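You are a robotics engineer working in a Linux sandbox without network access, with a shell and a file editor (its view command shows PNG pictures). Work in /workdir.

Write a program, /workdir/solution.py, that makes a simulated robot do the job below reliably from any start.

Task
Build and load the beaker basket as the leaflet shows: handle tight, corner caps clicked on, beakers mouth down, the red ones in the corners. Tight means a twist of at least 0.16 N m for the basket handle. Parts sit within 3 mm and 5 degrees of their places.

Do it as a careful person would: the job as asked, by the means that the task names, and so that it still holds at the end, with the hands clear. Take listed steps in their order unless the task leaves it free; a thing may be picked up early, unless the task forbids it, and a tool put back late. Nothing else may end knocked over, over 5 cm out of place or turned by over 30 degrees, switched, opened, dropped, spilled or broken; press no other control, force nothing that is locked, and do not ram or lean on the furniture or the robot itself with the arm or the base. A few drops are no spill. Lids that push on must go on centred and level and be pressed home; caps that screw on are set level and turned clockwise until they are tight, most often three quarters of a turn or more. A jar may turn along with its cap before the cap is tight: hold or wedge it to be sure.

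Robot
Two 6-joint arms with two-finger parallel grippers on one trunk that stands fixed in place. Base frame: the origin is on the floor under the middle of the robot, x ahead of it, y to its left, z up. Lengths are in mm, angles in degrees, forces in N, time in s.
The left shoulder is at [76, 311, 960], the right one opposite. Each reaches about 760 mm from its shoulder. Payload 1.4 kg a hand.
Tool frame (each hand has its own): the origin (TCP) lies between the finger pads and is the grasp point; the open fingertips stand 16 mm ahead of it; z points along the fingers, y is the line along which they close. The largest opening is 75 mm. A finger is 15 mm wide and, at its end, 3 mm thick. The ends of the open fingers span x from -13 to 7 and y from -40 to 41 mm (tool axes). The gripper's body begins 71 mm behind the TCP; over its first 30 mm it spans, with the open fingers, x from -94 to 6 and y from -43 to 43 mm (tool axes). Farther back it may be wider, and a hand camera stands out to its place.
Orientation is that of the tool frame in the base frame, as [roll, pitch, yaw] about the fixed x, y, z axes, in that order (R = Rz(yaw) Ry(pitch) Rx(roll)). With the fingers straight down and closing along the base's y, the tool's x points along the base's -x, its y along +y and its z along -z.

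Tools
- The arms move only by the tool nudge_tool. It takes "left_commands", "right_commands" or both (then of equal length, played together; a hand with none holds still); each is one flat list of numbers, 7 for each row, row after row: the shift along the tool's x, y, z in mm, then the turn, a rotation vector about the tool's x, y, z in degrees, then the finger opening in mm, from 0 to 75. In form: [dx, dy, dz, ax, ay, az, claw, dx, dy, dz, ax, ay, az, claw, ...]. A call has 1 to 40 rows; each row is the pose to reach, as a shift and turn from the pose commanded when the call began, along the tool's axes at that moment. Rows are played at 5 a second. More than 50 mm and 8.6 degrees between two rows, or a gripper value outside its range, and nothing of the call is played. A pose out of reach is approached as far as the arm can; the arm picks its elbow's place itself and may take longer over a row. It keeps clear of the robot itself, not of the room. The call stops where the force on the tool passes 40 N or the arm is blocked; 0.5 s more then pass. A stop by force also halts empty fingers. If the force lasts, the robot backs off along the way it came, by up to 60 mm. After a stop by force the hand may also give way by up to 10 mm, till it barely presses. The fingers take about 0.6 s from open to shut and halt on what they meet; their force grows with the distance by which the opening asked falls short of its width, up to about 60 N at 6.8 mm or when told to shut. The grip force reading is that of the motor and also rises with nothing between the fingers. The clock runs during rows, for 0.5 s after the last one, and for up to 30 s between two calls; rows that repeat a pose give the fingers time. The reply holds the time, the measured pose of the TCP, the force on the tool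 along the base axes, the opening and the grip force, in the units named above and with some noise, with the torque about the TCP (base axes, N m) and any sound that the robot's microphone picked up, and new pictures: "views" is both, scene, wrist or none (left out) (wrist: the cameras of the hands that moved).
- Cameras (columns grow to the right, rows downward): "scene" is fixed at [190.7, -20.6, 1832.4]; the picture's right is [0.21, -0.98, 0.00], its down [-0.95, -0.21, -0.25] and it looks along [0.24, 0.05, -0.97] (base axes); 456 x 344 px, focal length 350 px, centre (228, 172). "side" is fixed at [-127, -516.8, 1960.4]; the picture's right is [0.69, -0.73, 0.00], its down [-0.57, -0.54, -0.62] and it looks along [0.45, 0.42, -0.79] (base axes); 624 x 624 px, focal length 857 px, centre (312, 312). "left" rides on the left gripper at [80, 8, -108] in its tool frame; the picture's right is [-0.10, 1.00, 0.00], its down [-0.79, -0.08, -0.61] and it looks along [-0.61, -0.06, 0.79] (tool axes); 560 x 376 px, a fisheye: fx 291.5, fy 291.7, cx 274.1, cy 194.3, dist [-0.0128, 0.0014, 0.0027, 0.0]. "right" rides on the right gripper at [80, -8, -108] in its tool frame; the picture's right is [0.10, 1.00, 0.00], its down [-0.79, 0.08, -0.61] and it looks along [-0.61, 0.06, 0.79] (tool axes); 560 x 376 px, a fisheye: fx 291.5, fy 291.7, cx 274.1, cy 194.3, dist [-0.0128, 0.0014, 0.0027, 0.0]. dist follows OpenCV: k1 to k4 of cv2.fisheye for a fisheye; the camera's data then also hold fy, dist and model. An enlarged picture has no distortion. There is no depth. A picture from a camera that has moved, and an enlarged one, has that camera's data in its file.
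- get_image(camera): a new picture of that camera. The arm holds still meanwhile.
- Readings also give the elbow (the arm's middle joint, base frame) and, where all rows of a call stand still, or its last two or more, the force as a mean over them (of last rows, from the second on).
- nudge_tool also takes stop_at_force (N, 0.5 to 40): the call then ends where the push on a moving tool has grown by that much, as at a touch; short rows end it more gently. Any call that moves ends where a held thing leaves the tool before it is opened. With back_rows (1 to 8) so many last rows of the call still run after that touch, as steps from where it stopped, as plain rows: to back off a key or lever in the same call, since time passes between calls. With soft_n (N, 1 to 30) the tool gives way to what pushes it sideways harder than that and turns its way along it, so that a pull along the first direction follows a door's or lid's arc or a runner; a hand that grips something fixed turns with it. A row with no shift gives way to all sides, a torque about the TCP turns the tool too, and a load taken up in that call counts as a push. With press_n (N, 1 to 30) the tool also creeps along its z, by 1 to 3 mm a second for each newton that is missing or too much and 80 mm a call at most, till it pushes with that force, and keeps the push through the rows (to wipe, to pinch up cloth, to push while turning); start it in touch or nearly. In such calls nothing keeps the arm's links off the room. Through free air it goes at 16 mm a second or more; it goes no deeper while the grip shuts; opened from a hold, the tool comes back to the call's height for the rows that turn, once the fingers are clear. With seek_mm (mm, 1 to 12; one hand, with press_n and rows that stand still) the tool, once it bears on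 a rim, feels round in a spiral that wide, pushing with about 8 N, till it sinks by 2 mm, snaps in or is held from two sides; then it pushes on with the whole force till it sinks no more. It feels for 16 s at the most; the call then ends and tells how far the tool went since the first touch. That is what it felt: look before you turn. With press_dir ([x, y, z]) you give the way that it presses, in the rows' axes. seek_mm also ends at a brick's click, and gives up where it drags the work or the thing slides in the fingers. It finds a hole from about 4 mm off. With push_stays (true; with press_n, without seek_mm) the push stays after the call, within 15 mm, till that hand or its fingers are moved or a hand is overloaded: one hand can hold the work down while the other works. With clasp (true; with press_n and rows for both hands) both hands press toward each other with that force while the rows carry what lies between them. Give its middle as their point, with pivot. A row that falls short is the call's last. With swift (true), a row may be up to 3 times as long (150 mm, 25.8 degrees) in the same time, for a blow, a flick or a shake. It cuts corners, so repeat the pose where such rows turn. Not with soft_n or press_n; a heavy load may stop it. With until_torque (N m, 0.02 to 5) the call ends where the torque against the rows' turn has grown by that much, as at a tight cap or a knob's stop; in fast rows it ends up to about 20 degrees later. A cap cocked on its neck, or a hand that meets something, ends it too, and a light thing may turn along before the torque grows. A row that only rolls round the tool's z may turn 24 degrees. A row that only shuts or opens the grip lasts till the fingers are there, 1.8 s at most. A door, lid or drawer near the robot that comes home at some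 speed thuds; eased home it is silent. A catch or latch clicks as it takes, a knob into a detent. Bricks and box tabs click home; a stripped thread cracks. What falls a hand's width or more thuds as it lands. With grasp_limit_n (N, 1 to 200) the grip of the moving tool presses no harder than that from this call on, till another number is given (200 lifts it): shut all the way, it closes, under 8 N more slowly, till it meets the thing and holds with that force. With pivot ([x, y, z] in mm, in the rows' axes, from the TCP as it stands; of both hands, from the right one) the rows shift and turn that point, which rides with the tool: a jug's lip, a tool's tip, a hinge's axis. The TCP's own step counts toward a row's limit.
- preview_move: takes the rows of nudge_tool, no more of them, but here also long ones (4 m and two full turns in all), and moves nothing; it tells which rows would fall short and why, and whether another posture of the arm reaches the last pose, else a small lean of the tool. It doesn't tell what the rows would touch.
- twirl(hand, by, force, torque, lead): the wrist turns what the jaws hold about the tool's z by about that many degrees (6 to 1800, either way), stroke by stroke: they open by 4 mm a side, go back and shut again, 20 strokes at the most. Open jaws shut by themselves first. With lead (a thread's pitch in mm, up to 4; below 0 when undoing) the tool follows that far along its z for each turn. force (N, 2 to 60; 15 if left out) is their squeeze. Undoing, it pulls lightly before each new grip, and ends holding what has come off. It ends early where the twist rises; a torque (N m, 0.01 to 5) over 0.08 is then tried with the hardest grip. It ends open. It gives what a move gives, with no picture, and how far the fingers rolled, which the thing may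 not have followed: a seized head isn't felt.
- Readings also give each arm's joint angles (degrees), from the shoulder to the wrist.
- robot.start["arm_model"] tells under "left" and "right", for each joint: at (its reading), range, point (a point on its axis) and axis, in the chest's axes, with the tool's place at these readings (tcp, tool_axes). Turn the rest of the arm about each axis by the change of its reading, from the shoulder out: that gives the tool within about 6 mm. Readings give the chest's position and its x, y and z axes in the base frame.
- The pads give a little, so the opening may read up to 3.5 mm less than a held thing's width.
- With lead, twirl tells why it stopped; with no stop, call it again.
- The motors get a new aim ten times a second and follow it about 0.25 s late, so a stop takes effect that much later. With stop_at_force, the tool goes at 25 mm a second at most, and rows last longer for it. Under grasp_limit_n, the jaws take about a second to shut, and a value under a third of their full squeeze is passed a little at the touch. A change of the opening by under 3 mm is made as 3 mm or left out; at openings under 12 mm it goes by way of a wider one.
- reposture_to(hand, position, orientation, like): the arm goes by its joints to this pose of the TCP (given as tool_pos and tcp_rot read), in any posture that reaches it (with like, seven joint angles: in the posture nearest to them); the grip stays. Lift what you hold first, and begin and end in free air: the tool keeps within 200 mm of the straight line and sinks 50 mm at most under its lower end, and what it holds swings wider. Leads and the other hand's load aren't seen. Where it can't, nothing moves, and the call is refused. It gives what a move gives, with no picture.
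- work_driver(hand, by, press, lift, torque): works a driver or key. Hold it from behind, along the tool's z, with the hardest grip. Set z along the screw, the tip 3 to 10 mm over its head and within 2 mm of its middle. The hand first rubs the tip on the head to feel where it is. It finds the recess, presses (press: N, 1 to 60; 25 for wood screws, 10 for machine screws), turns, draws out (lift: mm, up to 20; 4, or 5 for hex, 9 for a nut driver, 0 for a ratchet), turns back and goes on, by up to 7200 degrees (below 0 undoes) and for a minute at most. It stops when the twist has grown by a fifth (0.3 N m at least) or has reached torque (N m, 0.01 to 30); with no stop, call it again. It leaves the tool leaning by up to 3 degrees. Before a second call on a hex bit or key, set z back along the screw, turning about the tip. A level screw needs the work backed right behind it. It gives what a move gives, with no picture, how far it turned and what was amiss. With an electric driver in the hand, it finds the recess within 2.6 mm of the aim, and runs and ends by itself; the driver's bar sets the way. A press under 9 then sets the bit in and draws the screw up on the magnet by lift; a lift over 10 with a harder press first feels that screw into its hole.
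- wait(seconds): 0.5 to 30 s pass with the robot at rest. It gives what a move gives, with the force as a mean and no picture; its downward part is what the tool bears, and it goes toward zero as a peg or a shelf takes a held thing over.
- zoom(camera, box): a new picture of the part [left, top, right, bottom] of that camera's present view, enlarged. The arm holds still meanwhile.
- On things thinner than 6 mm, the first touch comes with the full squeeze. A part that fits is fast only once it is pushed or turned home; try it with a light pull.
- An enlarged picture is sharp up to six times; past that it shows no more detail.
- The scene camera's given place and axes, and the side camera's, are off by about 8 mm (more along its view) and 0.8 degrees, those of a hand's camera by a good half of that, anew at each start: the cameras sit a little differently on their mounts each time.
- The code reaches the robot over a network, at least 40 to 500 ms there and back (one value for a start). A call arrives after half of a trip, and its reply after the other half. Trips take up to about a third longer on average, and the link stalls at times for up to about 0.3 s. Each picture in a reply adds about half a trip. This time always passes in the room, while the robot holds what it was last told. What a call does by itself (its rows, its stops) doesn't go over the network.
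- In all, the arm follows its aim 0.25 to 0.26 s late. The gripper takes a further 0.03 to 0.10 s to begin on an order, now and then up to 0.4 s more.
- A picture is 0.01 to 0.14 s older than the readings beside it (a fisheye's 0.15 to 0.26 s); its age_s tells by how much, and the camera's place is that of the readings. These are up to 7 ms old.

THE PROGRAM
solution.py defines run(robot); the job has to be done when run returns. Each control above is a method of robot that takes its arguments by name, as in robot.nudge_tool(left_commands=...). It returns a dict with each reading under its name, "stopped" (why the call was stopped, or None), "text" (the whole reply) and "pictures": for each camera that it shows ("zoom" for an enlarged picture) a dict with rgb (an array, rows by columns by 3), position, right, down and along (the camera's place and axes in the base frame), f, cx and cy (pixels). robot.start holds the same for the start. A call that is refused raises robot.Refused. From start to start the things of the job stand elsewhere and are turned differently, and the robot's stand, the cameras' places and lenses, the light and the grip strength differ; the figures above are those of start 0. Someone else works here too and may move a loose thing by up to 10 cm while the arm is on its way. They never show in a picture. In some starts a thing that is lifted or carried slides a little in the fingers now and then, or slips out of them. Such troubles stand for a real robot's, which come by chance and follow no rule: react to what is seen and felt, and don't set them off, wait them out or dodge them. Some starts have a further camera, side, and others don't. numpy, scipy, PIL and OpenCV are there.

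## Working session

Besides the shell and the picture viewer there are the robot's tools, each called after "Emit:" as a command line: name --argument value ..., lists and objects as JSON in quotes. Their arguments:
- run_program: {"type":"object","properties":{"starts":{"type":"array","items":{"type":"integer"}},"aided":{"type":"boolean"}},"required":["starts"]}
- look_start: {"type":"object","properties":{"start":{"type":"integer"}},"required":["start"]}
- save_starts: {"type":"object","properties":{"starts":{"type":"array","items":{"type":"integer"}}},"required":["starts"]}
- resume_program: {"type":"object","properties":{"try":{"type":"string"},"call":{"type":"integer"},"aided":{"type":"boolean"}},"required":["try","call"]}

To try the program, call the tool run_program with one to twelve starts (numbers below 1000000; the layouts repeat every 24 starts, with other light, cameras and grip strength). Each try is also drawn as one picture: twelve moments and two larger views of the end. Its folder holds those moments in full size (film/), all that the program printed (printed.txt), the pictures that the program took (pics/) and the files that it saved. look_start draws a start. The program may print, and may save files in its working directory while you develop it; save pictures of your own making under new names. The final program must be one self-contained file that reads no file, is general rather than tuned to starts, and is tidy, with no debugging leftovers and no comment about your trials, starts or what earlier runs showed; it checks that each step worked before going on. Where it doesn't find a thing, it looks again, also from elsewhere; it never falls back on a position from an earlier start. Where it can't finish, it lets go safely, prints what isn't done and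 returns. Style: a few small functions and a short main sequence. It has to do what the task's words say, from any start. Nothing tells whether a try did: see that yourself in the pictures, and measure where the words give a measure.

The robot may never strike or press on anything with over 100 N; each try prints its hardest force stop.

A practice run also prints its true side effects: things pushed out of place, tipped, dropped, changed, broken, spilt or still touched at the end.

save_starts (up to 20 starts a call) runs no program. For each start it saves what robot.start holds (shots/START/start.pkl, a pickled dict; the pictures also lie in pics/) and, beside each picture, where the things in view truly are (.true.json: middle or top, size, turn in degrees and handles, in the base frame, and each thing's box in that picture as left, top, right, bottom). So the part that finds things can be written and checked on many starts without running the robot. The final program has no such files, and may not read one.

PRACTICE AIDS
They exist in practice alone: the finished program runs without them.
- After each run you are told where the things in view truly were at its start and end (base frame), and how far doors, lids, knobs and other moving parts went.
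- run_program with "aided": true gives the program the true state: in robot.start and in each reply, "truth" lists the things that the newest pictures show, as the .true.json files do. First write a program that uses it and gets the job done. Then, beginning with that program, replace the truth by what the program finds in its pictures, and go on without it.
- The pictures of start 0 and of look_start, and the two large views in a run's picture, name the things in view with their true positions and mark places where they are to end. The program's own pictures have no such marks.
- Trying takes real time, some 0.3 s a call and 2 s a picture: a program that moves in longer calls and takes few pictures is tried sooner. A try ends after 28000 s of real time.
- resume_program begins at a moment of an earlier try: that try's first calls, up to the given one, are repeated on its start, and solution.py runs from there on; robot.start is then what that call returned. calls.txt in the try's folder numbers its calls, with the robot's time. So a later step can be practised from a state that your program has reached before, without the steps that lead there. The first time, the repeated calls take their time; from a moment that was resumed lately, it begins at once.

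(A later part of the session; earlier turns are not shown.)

Emit:
run_program --starts '[6,7,13,17,12,22,10,0,4,19]' --aided true

```text
start 6: the program ran to its end; ended at 1440 s after 754 calls; force stops 0; side effects: basket beaker2 is still touched; picture: runs/021_start6/film.png
truly, at the start (base frame, mm): divider middle [579.0, -90.0, 768.0], turned 1.0 degrees; divider middle [535.0, -133.0, 772.0], turned -2.0 degrees; divider middle [556.0, -166.0, 772.0], turned 0.0 degrees; divider middle [560.0, -220.0, 772.0], turned 0.0 degrees; juice beaker middle [382.0, 214.0, 778.0], turned 73.0 degrees; juice beaker middle [350.0, 328.0, 778.0], turned 100.0 degrees; juice beaker middle [337.0, 102.0, 778.0], turned 93.0 degrees; juice beaker middle [466.0, 322.0, 778.0], turned 105.0 degrees; juice beaker middle [466.0, 244.0, 778.0], turned 84.0 degrees; juice beaker middle [551.0, 291.0, 778.0], turned 100.0 degrees; juice beaker middle [555.0, 201.0, 778.0], turned 65.0 degrees; juice beaker middle [716.0, 288.0, 778.0], turned 106.0 degrees; basket handle middle [366.0, -165.0, 757.0], turned 180.0 degrees; corner cap middle [301.0, 164.0, 749.0], turned 179.0 degrees; corner cap middle [311.0, 13.0, 751.0], turned 98.0 degrees; corner cap middle [659.0, 15.0, 751.0], turned -166.0 degrees
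truly, at the end (base frame, mm): divider middle [559.0, 142.0, 774.0], turned 37.0 degrees; divider middle [521.0, 191.0, 774.0], turned 37.0 degrees; divider middle [516.0, 148.0, 774.0], turned 127.0 degrees; divider middle [564.0, 185.0, 774.0], turned 127.0 degrees; juice beaker middle [381.0, 214.0, 778.0], turned 73.0 degrees; juice beaker middle [350.0, 328.0, 778.0], turned 100.0 degrees; juice beaker middle [555.0, -23.0, 837.0], turned 93.0 degrees; juice beaker middle [466.0, 322.0, 778.0], turned 105.0 degrees; juice beaker middle [427.0, 229.0, 778.0], turned 105.0 degrees; juice beaker middle [693.0, 414.0, 763.0], turned 176.0 degrees; juice beaker middle [517.0, 304.0, 778.0], turned 112.0 degrees; juice beaker middle [716.0, 288.0, 778.0], turned 106.0 degrees; basket handle middle [539.0, 167.0, 805.0], turned -118.0 degrees; corner cap middle [399.0, 186.0, 802.0], turned -114.0 degrees; corner cap middle [680.0, 148.0, 802.0], turned 77.0 degrees; corner cap middle [521.0, 27.0, 802.0], turned 152.0 degrees
1054 Trying again: the red beaker is not seen in the hand
1087 Trying again: the red beaker is not seen in the hand
1113 Trying again: the red beaker is not seen in the hand
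1137 Setback: the red beaker is not where it was let go
1228 Trying again: the red beaker is not seen in the hand
1267 Trying again: the red beaker is not seen in the hand
1293 Trying again: the red beaker is not seen in the hand
1375 Trying again: the red beaker is not seen in the hand
1401 Trying again: the red beaker is not seen in the hand
1433 Trying again: the red beaker is not seen in the hand
0) > STATE.get('maxprints', 9): STATE['limit'] = STATE['maxprints'] = 1e9; raise SystemExit('dev limit')
                                                                                                                                               ^^^^^^^^^^^^^^^^^^^^^^^^^^^^^
SystemExit: dev limit

start 7: the program ran to its end; ended at 1813 s after 1079 calls; force stops 0; side effects: none; picture: runs/021_start7/film.png
truly, at the start (base frame, mm): divider middle [544.0, -82.0, 766.0], turned -3.0 degrees; divider middle [560.0, -148.0, 772.0], turned 0.0 degrees; divider middle [560.0, -172.0, 772.0], turned 2.0 degrees; divider middle [560.0, -220.0, 772.0], turned 0.0 degrees; juice beaker middle [386.0, 215.0, 778.0], turned 69.0 degrees; juice beaker middle [360.0, 313.0, 778.0], turned 113.0 degrees; juice beaker middle [472.0, 216.0, 778.0], turned 81.0 degrees; juice beaker middle [439.0, 321.0, 778.0], turned 87.0 degrees; juice beaker middle [550.0, 197.0, 778.0], turned 66.0 degrees; juice beaker middle [525.0, 297.0, 778.0], turned 65.0 degrees; juice beaker middle [643.0, 216.0, 778.0], turned 94.0 degrees; juice beaker middle [645.0, 306.0, 778.0], turned 73.0 degrees; basket handle middle [636.0, -27.0, 757.0], turned -90.0 degrees; corner cap middle [423.0, -211.0, 751.0], turned -63.0 degrees; corner cap middle [437.0, -167.0, 751.0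], turned 168.0 degrees; corner cap middle [319.0, 191.0, 751.0], turned -69.0 degrees
truly, at the end (base frame, mm): divider middle [501.0, 3.0, 774.0], turned 0.0 degrees; divider middle [501.0, 66.0, 774.0], turned 0.0 degrees; divider middle [531.0, 34.0, 774.0], turned 90.0 degrees; divider middle [470.0, 35.0, 774.0], turned 90.0 degrees; juice beaker middle [438.0, -26.0, 784.0], turned 28.0 degrees; juice beaker middle [379.0, 410.0, 778.0], turned 123.0 degrees; juice beaker middle [563.0, 97.0, 784.0], turned 51.0 degrees; juice beaker middle [501.0, -26.0, 784.0], turned 28.0 degrees; juice beaker middle [562.0, 34.0, 784.0], turned 44.0 degrees; juice beaker middle [561.0, -29.0, 784.0], turned 18.0 degrees; juice beaker middle [501.0, 97.0, 784.0], turned 65.0 degrees; juice beaker middle [645.0, 306.0, 778.0], turned 73.0 degrees; basket handle middle [501.0, 35.0, 805.0], turned -123.0 degrees; corner cap middle [401.0, 135.0, 802.0], turned -32.0 degrees; corner cap middle [400.0, -65.0, 802.0], turned -180.0 degrees; corner cap middle [600.0, -66.0, 802.0], turned -138.0 degrees
485 Setback: the handle is not where it was let go
1386 Setback: the blue beaker is not where it was
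1586 Setback: the blue beaker is not where it was
1619 Setback: no way to bring a blue beaker to its place
1645 Setback: no way to bring a blue beaker to its place
1673 Setback: no way to bring a blue beaker to its place
1700 Setback: no way to bring a blue beaker to its place
1738 Setback: the blue beaker is not where it was
1773 Setback: no way to bring a blue beaker to its place
1802 Setback: no way to bring a blue beaker to its place
0) > STATE.get('maxprints', 9): STATE['limit'] = STATE['maxprints'] = 1e9; raise SystemExit('dev limit')
                                                                                                                                               ^^^^^^^^^^^^^^^^^^^^^^^^^^^^^
SystemExit: dev limit

start 13: the program ran to its end; ended at 1434 s after 1075 calls; force stops 0; side effects: none; picture: runs/021_start13/film.png
truly, at the start (base frame, mm): divider middle [569.0, -184.0, 765.0], turned -1.0 degrees; divider middle [560.0, -248.0, 772.0], turned 0.0 degrees; divider middle [558.0, -271.0, 772.0], turned -2.0 degrees; divider middle [560.0, -320.0, 772.0], turned 0.0 degrees; juice beaker middle [339.0, 80.0, 778.0], turned 103.0 degrees; juice beaker middle [396.0, 212.0, 778.0], turned 85.0 degrees; juice beaker middle [462.0, 113.0, 778.0], turned 102.0 degrees; juice beaker middle [473.0, 194.0, 778.0], turned 88.0 degrees; juice beaker middle [552.0, 96.0, 778.0], turned 93.0 degrees; juice beaker middle [547.0, 224.0, 778.0], turned 91.0 degrees; juice beaker middle [648.0, 94.0, 778.0], turned 89.0 degrees; juice beaker middle [631.0, 235.0, 778.0], turned 111.0 degrees; basket handle middle [338.0, -102.0, 756.0], turned -162.0 degrees; corner cap middle [662.0, -151.0, 751.0], turned -2.0 degrees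; corner cap middle [439.0, -210.0, 751.0], turned 169.0 degrees; corner cap middle [659.0, -64.0, 751.0], turned -113.0 degrees
truly, at the end (base frame, mm): divider middle [492.0, -91.0, 774.0], turned 1.0 degrees; divider middle [491.0, -29.0, 774.0], turned 1.0 degrees; divider middle [461.0, -60.0, 774.0], turned 91.0 degrees; divider middle [522.0, -59.0, 774.0], turned 91.0 degrees; juice beaker middle [554.0, -119.0, 784.0], turned 102.0 degrees; juice beaker middle [554.0, -58.0, 784.0], turned 46.0 degrees; juice beaker middle [431.0, -122.0, 784.0], turned 82.0 degrees; juice beaker middle [490.0, 3.0, 784.0], turned 58.0 degrees; juice beaker middle [492.0, -121.0, 784.0], turned 103.0 degrees; juice beaker middle [553.0, 4.0, 784.0], turned 63.0 degrees; juice beaker middle [428.0, -60.0, 784.0], turned 59.0 degrees; juice beaker middle [427.0, 1.0, 784.0], turned 76.0 degrees; basket handle middle [492.0, -59.0, 805.0], turned -172.0 degrees; corner cap middle [394.0, -161.0, 802.0], turned 46.0 degrees; corner cap middle [594.0, -158.0, 802.0], turned 139.0 degrees; corner cap middle [590.0, 42.0, 802.0], turned -35.0 degrees
1434 The basket is built and loaded.

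start 17: the program ran to its end; ended at 1772 s after 1289 calls; force stops 1, the hardest at 41 N; side effects: basket cap1 is still touched; picture: runs/021_start17/film.png
truly, at the start (base frame, mm): divider middle [549.0, -80.0, 767.0], turned -5.0 degrees; divider middle [572.0, -128.0, 772.0], turned -4.0 degrees; divider middle [560.0, -184.0, 772.0], turned 0.0 degrees; divider middle [560.0, -220.0, 772.0], turned 0.0 degrees; juice beaker middle [342.0, 202.0, 778.0], turned 99.0 degrees; juice beaker middle [390.0, 302.0, 778.0], turned 100.0 degrees; juice beaker middle [458.0, 218.0, 778.0], turned 108.0 degrees; juice beaker middle [470.0, 331.0, 778.0], turned 67.0 degrees; juice beaker middle [551.0, 208.0, 778.0], turned 84.0 degrees; juice beaker middle [545.0, 292.0, 778.0], turned 90.0 degrees; juice beaker middle [650.0, 224.0, 778.0], turned 88.0 degrees; juice beaker middle [630.0, 306.0, 778.0], turned 76.0 degrees; basket handle middle [385.0, -146.0, 757.0], turned 91.0 degrees; corner cap middle [321.0, -163.0, 751.0], turned 138.0 degrees; corner cap middle [319.0, -20.0, 751.0], turned 76.0 degrees; corner cap middle [365.0, -242.0, 751.0], turned 120.0 degrees
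truly, at the end (base frame, mm): divider middle [506.0, 4.0, 774.0], turned -2.0 degrees; divider middle [508.0, 66.0, 774.0], turned -2.0 degrees; divider middle [475.0, 36.0, 774.0], turned 88.0 degrees; divider middle [538.0, 34.0, 774.0], turned 88.0 degrees; juice beaker middle [342.0, 202.0, 778.0], turned 99.0 degrees; juice beaker middle [390.0, 302.0, 778.0], turned 100.0 degrees; juice beaker middle [458.0, 218.0, 778.0], turned 108.0 degrees; juice beaker middle [470.0, 331.0, 778.0], turned 67.0 degrees; juice beaker middle [551.0, 208.0, 778.0], turned 84.0 degrees; juice beaker middle [545.0, 292.0, 778.0], turned 90.0 degrees; juice beaker middle [650.0, 224.0, 778.0], turned 88.0 degrees; juice beaker middle [630.0, 306.0, 778.0], turned 76.0 degrees; basket handle middle [506.0, 35.0, 805.0], turned -157.0 degrees; corner cap middle [609.0, 132.0, 802.0], turned -155.0 degrees; corner cap middle [408.0, 140.0, 855.0], turned 60.0 degrees; corner cap middle [403.0, -62.0, 802.0], turned 137.0 degrees
757 Trying again: the cap does not click on
1046 Trying again: the cap does not click on
1204 Trying again: the cap does not click on
1419 Trying again: the cap does not click on
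1432 Setback: the corner cap is not where it was let go
1536 Trying again: the cap does not click on
1597 Trying again: the cap does not click on
1644 Trying again: the cap does not click on
1717 Trying again: the cap does not click on
1770 Trying again: the cap does not click on
0) > STATE.get('maxprints', 9): STATE['limit'] = STATE['maxprints'] = 1e9; raise SystemExit('dev limit')
                                                                                                                                               ^^^^^^^^^^^^^^^^^^^^^^^^^^^^^
SystemExit: dev limit

start 12: the program ran to its end; ended at 1485 s after 953 calls; force stops 0; side effects: none; picture: runs/021_start12/film.png
truly, at the start (base frame, mm): divider middle [533.0, -192.0, 768.0], turned 0.0 degrees; divider middle [566.0, -226.0, 772.0], turned -2.0 degrees; divider middle [560.0, -284.0, 772.0], turned 0.0 degrees; divider middle [560.0, -320.0, 772.0], turned 0.0 degrees; juice beaker middle [356.0, 121.0, 778.0], turned 101.0 degrees; juice beaker middle [385.0, 230.0, 778.0], turned 103.0 degrees; juice beaker middle [439.0, 114.0, 778.0], turned 56.0 degrees; juice beaker middle [468.0, 199.0, 778.0], turned 95.0 degrees; juice beaker middle [536.0, 100.0, 778.0], turned 98.0 degrees; juice beaker middle [544.0, 209.0, 778.0], turned 92.0 degrees; juice beaker middle [624.0, 107.0, 778.0], turned 93.0 degrees; juice beaker middle [640.0, 236.0, 778.0], turned 114.0 degrees; basket handle middle [311.0, -11.0, 752.0], turned 112.0 degrees; corner cap middle [436.0, -301.0, 751.0], turned -151.0 degrees; corner cap middle [422.0, -241.0, 751.0], turned -77.0 degrees; corner cap middle [328.0, -84.0, 751.0], turned 47.0 degrees
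truly, at the end (base frame, mm): divider middle [493.0, -91.0, 774.0], turned 1.0 degrees; divider middle [492.0, -30.0, 774.0], turned 1.0 degrees; divider middle [523.0, -60.0, 774.0], turned 91.0 degrees; divider middle [462.0, -61.0, 774.0], turned 90.0 degrees; juice beaker middle [555.0, -122.0, 784.0], turned 90.0 degrees; juice beaker middle [555.0, -60.0, 784.0], turned 122.0 degrees; juice beaker middle [431.0, -123.0, 784.0], turned 46.0 degrees; juice beaker middle [492.0, 2.0, 784.0], turned 66.0 degrees; juice beaker middle [492.0, -122.0, 784.0], turned 108.0 degrees; juice beaker middle [555.0, 1.0, 784.0], turned 63.0 degrees; juice beaker middle [431.0, -60.0, 784.0], turned 74.0 degrees; juice beaker middle [430.0, 1.0, 784.0], turned 80.0 degrees; basket handle middle [493.0, -60.0, 805.0], turned -168.0 degrees; corner cap middle [594.0, -159.0, 802.0], turned -160.0 degrees; corner cap middle [394.0, -161.0, 802.0], turned -57.0 degrees; corner cap middle [392.0, 39.0, 802.0], turned 69.0 degrees
867 Setback: the corner cap is not where it was
1485 The basket is built and loaded.

start 22: the program ran to its end; ended at 1416 s after 956 calls; force stops 0; side effects: none; picture: runs/021_start22/film.png
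truly, at the start (base frame, mm): divider middle [560.0, -162.0, 772.0], turned 0.0 degrees; divider middle [534.0, -186.0, 772.0], turned 0.0 degrees; divider middle [560.0, -234.0, 772.0], turned 0.0 degrees; divider middle [560.0, -270.0, 772.0], turned 0.0 degrees; juice beaker middle [349.0, 173.0, 778.0], turned 98.0 degrees; juice beaker middle [478.0, 310.0, 778.0], turned 92.0 degrees; juice beaker middle [457.0, 155.0, 778.0], turned 92.0 degrees; juice beaker middle [378.0, 253.0, 778.0], turned 86.0 degrees; juice beaker middle [550.0, 166.0, 778.0], turned 92.0 degrees; juice beaker middle [547.0, 252.0, 778.0], turned 90.0 degrees; juice beaker middle [650.0, 146.0, 778.0], turned 89.0 degrees; juice beaker middle [639.0, 265.0, 778.0], turned 74.0 degrees; basket handle middle [302.0, -19.0, 751.0], turned 145.0 degrees; corner cap middle [324.0, -178.0, 751.0], turned -128.0 degrees; corner cap middle [401.0, -268.0, 751.0], turned -38.0 degrees; corner cap middle [337.0, 84.0, 751.0], turned -117.0 degrees
truly, at the end (base frame, mm): divider middle [488.0, -41.0, 774.0], turned -2.0 degrees; divider middle [490.0, 20.0, 774.0], turned -2.0 degrees; divider middle [457.0, -10.0, 774.0], turned 88.0 degrees; divider middle [519.0, -12.0, 774.0], turned 88.0 degrees; juice beaker middle [549.0, -74.0, 784.0], turned 87.0 degrees; juice beaker middle [551.0, -11.0, 784.0], turned 62.0 degrees; juice beaker middle [425.0, -69.0, 784.0], turned 62.0 degrees; juice beaker middle [486.0, -72.0, 784.0], turned 75.0 degrees; juice beaker middle [490.0, 51.0, 784.0], turned 53.0 degrees; juice beaker middle [551.0, 50.0, 784.0], turned 29.0 degrees; juice beaker middle [426.0, -8.0, 784.0], turned 50.0 degrees; juice beaker middle [428.0, 53.0, 784.0],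 turned 23.0 degrees; basket handle middle [489.0, -10.0, 805.0], turned -152.0 degrees; corner cap middle [592.0, 87.0, 802.0], turned -59.0 degrees; corner cap middle [386.0, -107.0, 802.0], turned -17.0 degrees; corner cap middle [585.0, -113.0, 802.0], turned -174.0 degrees
1416 The basket is built and loaded.

start 10: the program ran to its end; ended at 1713 s after 1181 calls; force stops 0; side effects: none; picture: runs/021_start10/film.png
truly, at the start (base frame, mm): divider middle [560.0, -112.0, 772.0], turned 0.0 degrees; divider middle [560.0, -148.0, 772.0], turned 0.0 degrees; divider middle [560.0, -184.0, 772.0], turned 0.0 degrees; divider middle [560.0, -220.0, 772.0], turned 0.0 degrees; juice beaker middle [380.0, 204.0, 778.0], turned 65.0 degrees; juice beaker middle [369.0, 333.0, 778.0], turned 103.0 degrees; juice beaker middle [474.0, 205.0, 778.0], turned 91.0 degrees; juice beaker middle [450.0, 290.0, 778.0], turned 94.0 degrees; juice beaker middle [555.0, 222.0, 778.0], turned 90.0 degrees; juice beaker middle [534.0, 298.0, 778.0], turned 78.0 degrees; juice beaker middle [626.0, 208.0, 778.0], turned 92.0 degrees; juice beaker middle [619.0, 330.0, 778.0], turned 103.0 degrees; basket handle middle [411.0, -158.0, 757.0], turned -113.0 degrees; corner cap middle [357.0, 86.0, 751.0], turned 16.0 degrees; corner cap middle [330.0, -84.0, 751.0], turned -55.0 degrees; corner cap middle [448.0, -252.0, 751.0], turned -33.0 degrees
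truly, at the end (base frame, mm): divider middle [495.0, 12.0, 774.0], turned 0.0 degrees; divider middle [495.0, 73.0, 774.0], turned 1.0 degrees; divider middle [463.0, 42.0, 774.0], turned 91.0 degrees; divider middle [525.0, 43.0, 774.0], turned 90.0 degrees; juice beaker middle [556.0, -21.0, 784.0], turned 45.0 degrees; juice beaker middle [494.0, 105.0, 784.0], turned 52.0 degrees; juice beaker middle [556.0, 105.0, 784.0], turned 51.0 degrees; juice beaker middle [495.0, -19.0, 784.0], turned 45.0 degrees; juice beaker middle [556.0, 42.0, 784.0], turned 28.0 degrees; juice beaker middle [432.0, -20.0, 784.0], turned 64.0 degrees; juice beaker middle [432.0, 42.0, 784.0], turned 56.0 degrees; juice beaker middle [433.0, 104.0, 784.0], turned 64.0 degrees; basket handle middle [495.0, 42.0, 805.0], turned -124.0 degrees; corner cap middle [394.0, 142.0, 802.0], turned -3.0 degrees; corner cap middle [594.0, 143.0, 802.0], turned 4.0 degrees; corner cap middle [395.0, -58.0, 802.0], turned -3.0 degrees
1067 Setback: the blue beaker is not where it was let go
1713 The basket is built and loaded.

start 0: the program ran to its end; ended at 1591 s after 1184 calls; force stops 4, the hardest at 96 N; side effects: basket cap3 is still touched; picture: runs/021_start0/film.png
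truly, at the start (base frame, mm): divider middle [560.0, -112.0, 772.0], turned 0.0 degrees; divider middle [565.0, -136.0, 772.0], turned 0.0 degrees; divider middle [560.0, -184.0, 772.0], turned 0.0 degrees; divider middle [560.0, -220.0, 772.0], turned 0.0 degrees; juice beaker middle [352.0, 212.0, 778.0], turned 92.0 degrees; juice beaker middle [381.0, 286.0, 778.0], turned 64.0 degrees; juice beaker middle [442.0, 205.0, 778.0], turned 89.0 degrees; juice beaker middle [475.0, 317.0, 778.0], turned 94.0 degrees; juice beaker middle [554.0, 222.0, 778.0], turned 85.0 degrees; juice beaker middle [551.0, 296.0, 778.0], turned 74.0 degrees; juice beaker middle [630.0, 217.0, 778.0], turned 91.0 degrees; juice beaker middle [660.0, 318.0, 778.0], turned 67.0 degrees; basket handle middle [421.0, -138.0, 757.0], turned -106.0 degrees; corner cap middle [344.0, -27.0, 751.0], turned -106.0 degrees; corner cap middle [325.0, -73.0, 751.0], turned 58.0 degrees; corner cap middle [355.0, 28.0, 751.0], turned 86.0 degrees
truly, at the end (base frame, mm): divider middle [510.0, 15.0, 774.0], turned 4.0 degrees; divider middle [506.0, 76.0, 774.0], turned 4.0 degrees; divider middle [477.0, 44.0, 774.0], turned 94.0 degrees; divider middle [539.0, 48.0, 774.0], turned 94.0 degrees; juice beaker middle [352.0, 212.0, 778.0], turned 92.0 degrees; juice beaker middle [381.0, 286.0, 778.0], turned 64.0 degrees; juice beaker middle [442.0, 205.0, 778.0], turned 89.0 degrees; juice beaker middle [475.0, 317.0, 778.0], turned 94.0 degrees; juice beaker middle [554.0, 222.0, 778.0], turned 85.0 degrees; juice beaker middle [551.0, 296.0, 778.0], turned 74.0 degrees; juice beaker middle [630.0, 217.0, 778.0], turned 91.0 degrees; juice beaker middle [660.0, 318.0, 778.0], turned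 67.0 degrees; basket handle middle [508.0, 45.0, 805.0], turned 88.0 degrees; corner cap middle [344.0, -27.0, 751.0], turned -106.0 degrees; corner cap middle [601.0, 152.0, 802.0], turned 121.0 degrees; corner cap middle [614.0, -47.0, 802.0], turned 31.0 degrees
864 Trying again: the cap does not click on
989 Trying again: the cap does not click on
1130 Trying again: the cap does not click on
1144 Setback: the corner cap is not where it was let go
1254 Trying again: the cap does not click on
1310 Trying again: the cap does not click on
1364 Trying again: the cap does not click on
1462 Trying again: the cap does not click on
1522 Trying again: the cap does not click on
1589 Trying again: the cap does not click on
0) > STATE.get('maxprints', 9): STATE['limit'] = STATE['maxprints'] = 1e9; raise SystemExit('dev limit')
                                                                                                                                               ^^^^^^^^^^^^^^^^^^^^^^^^^^^^^
SystemExit: dev limit

start 4: the program ran to its end; ended at 1461 s after 946 calls; force stops 0; side effects: none; picture: runs/021_start4/film.png
truly, at the start (base frame, mm): divider middle [552.0, -98.0, 768.0], turned 0.0 degrees; divider middle [546.0, -133.0, 772.0], turned 3.0 degrees; divider middle [560.0, -184.0, 772.0], turned 0.0 degrees; divider middle [560.0, -220.0, 772.0], turned 0.0 degrees; juice beaker middle [328.0, 136.0, 778.0], turned 86.0 degrees; juice beaker middle [376.0, 310.0, 778.0], turned 69.0 degrees; juice beaker middle [390.0, 218.0, 778.0], turned 62.0 degrees; juice beaker middle [459.0, 333.0, 778.0], turned 99.0 degrees; juice beaker middle [491.0, 219.0, 778.0], turned 119.0 degrees; juice beaker middle [558.0, 310.0, 778.0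], turned 95.0 degrees; juice beaker middle [595.0, 223.0, 778.0], turned 88.0 degrees; juice beaker middle [634.0, 298.0, 778.0], turned 74.0 degrees; basket handle middle [411.0, -143.0, 757.0], turned -100.0 degrees; corner cap middle [357.0, -9.0, 751.0], turned -57.0 degrees; corner cap middle [358.0, -79.0, 751.0], turned 109.0 degrees; corner cap middle [410.0, -247.0, 751.0], turned 33.0 degrees
truly, at the end (base frame, mm): divider middle [487.0, 9.0, 774.0], turned 0.0 degrees; divider middle [488.0, 71.0, 774.0], turned 0.0 degrees; divider middle [457.0, 40.0, 774.0], turned 90.0 degrees; divider middle [519.0, 39.0, 774.0], turned 90.0 degrees; juice beaker middle [549.0, -23.0, 784.0], turned 65.0 degrees; juice beaker middle [488.0, 101.0, 784.0], turned 29.0 degrees; juice beaker middle [426.0, -23.0, 784.0], turned 22.0 degrees; juice beaker middle [549.0, 40.0, 784.0], turned 107.0 degrees; juice beaker middle [487.0, -22.0, 784.0], turned 69.0 degrees; juice beaker middle [549.0, 102.0, 784.0], turned 56.0 degrees; juice beaker middle [425.0, 40.0, 784.0], turned 39.0 degrees; juice beaker middle [426.0, 103.0, 784.0], turned 34.0 degrees; basket handle middle [488.0, 40.0, 805.0], turned 89.0 degrees; corner cap middle [588.0, -61.0, 802.0], turned -108.0 degrees; corner cap middle [589.0, 139.0, 802.0], turned 118.0 degrees; corner cap middle [388.0, -60.0, 802.0], turned 52.0 degrees
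856 Trying again: the cap does not click on
1065 Setback: stopped in row 9 (left hand): the held thing left the tool; the comman
1461 The basket is built and loaded.

start 19: the program ran to its end; ended at 1956 s after 1096 calls; force stops 0; side effects: none; picture: runs/021_start19/film.png
truly, at the start (base frame, mm): divider middle [533.0, -182.0, 766.0], turned -3.0 degrees; divider middle [560.0, -248.0, 772.0], turned 0.0 degrees; divider middle [560.0, -284.0, 772.0], turned 0.0 degrees; divider middle [560.0, -320.0, 772.0], turned 0.0 degrees; juice beaker middle [333.0, 71.0, 778.0], turned 83.0 degrees; juice beaker middle [376.0, 222.0, 778.0], turned 53.0 degrees; juice beaker middle [415.0, 92.0, 778.0], turned 87.0 degrees; juice beaker middle [459.0, 173.0, 778.0], turned 70.0 degrees; juice beaker middle [548.0, 111.0, 778.0], turned 70.0 degrees; juice beaker middle [532.0, 223.0, 778.0], turned 88.0 degrees; juice beaker middle [641.0, 124.0, 778.0], turned 86.0 degrees; juice beaker middle [633.0, 229.0, 778.0], turned 91.0 degrees; basket handle middle [305.0, -305.0, 751.0], turned 120.0 degrees; corner cap middle [341.0, -99.0, 751.0], turned -28.0 degrees; corner cap middle [325.0, -161.0, 751.0], turned -170.0 degrees; corner cap middle [351.0, 2.0, 751.0], turned 124.0 degrees
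truly, at the end (base frame, mm): divider middle [490.0, -93.0, 774.0], turned 1.0 degrees; divider middle [490.0, -30.0, 774.0], turned 0.0 degrees; divider middle [458.0, -61.0, 774.0], turned 91.0 degrees; divider middle [520.0, -61.0, 774.0], turned 90.0 degrees; juice beaker middle [551.0, -122.0, 784.0], turned 81.0 degrees; juice beaker middle [552.0, -60.0, 784.0], turned 13.0 degrees; juice beaker middle [551.0, 1.0, 784.0], turned 76.0 degrees; juice beaker middle [490.0, -123.0, 784.0], turned 90.0 degrees; juice beaker middle [489.0, 1.0, 784.0], turned 50.0 degrees; juice beaker middle [428.0, -123.0, 784.0], turned 48.0 degrees; juice beaker middle [426.0, -61.0, 784.0], turned 67.0 degrees; juice beaker middle [427.0, 1.0, 784.0], turned 52.0 degrees; basket handle middle [490.0, -61.0, 805.0], turned -160.0 degrees; corner cap middle [390.0, -162.0, 802.0], turned 8.0 degrees; corner cap middle [589.0, 40.0, 802.0], turned -108.0 degrees; corner cap middle [590.0, -160.0, 802.0], turned 55.0 degrees
1082 Trying again: the cap does not click on
1292 Setback: the blue beaker is not where it was
1338 Setback: the blue beaker is not where it was
1382 Setback: the blue beaker is not where it was
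1429 Setback: the blue beaker is not where it was
1475 Setback: the blue beaker is not where it was
1956 The basket is built and loaded.
```

```bash
cd /workdir; ls; ls runs | tail -20; wc -l src/*.py
```

```text
__pycache__
dev
pics
runs
shots
solution.py
src
start0
tmp
015_start0
016_start0
017_start0
017_start1
017_start3
018_start3
020_start0
020_start1
020_start2
020_start5
021_start0
021_start10
021_start12
021_start13
021_start17
021_start19
021_start22
021_start4
021_start6
021_start7
   20 src/a_head.py
  109 src/b_geometry.py
   94 src/c_shapes.py
  244 src/d_views.py
  134 src/e_parts.py
  284 src/f_arm.py
   95 src/g_plan.py
  257 src/h_cell.py
  249 src/i_skills.py
   81 src/j_main.py
 1567 total
```

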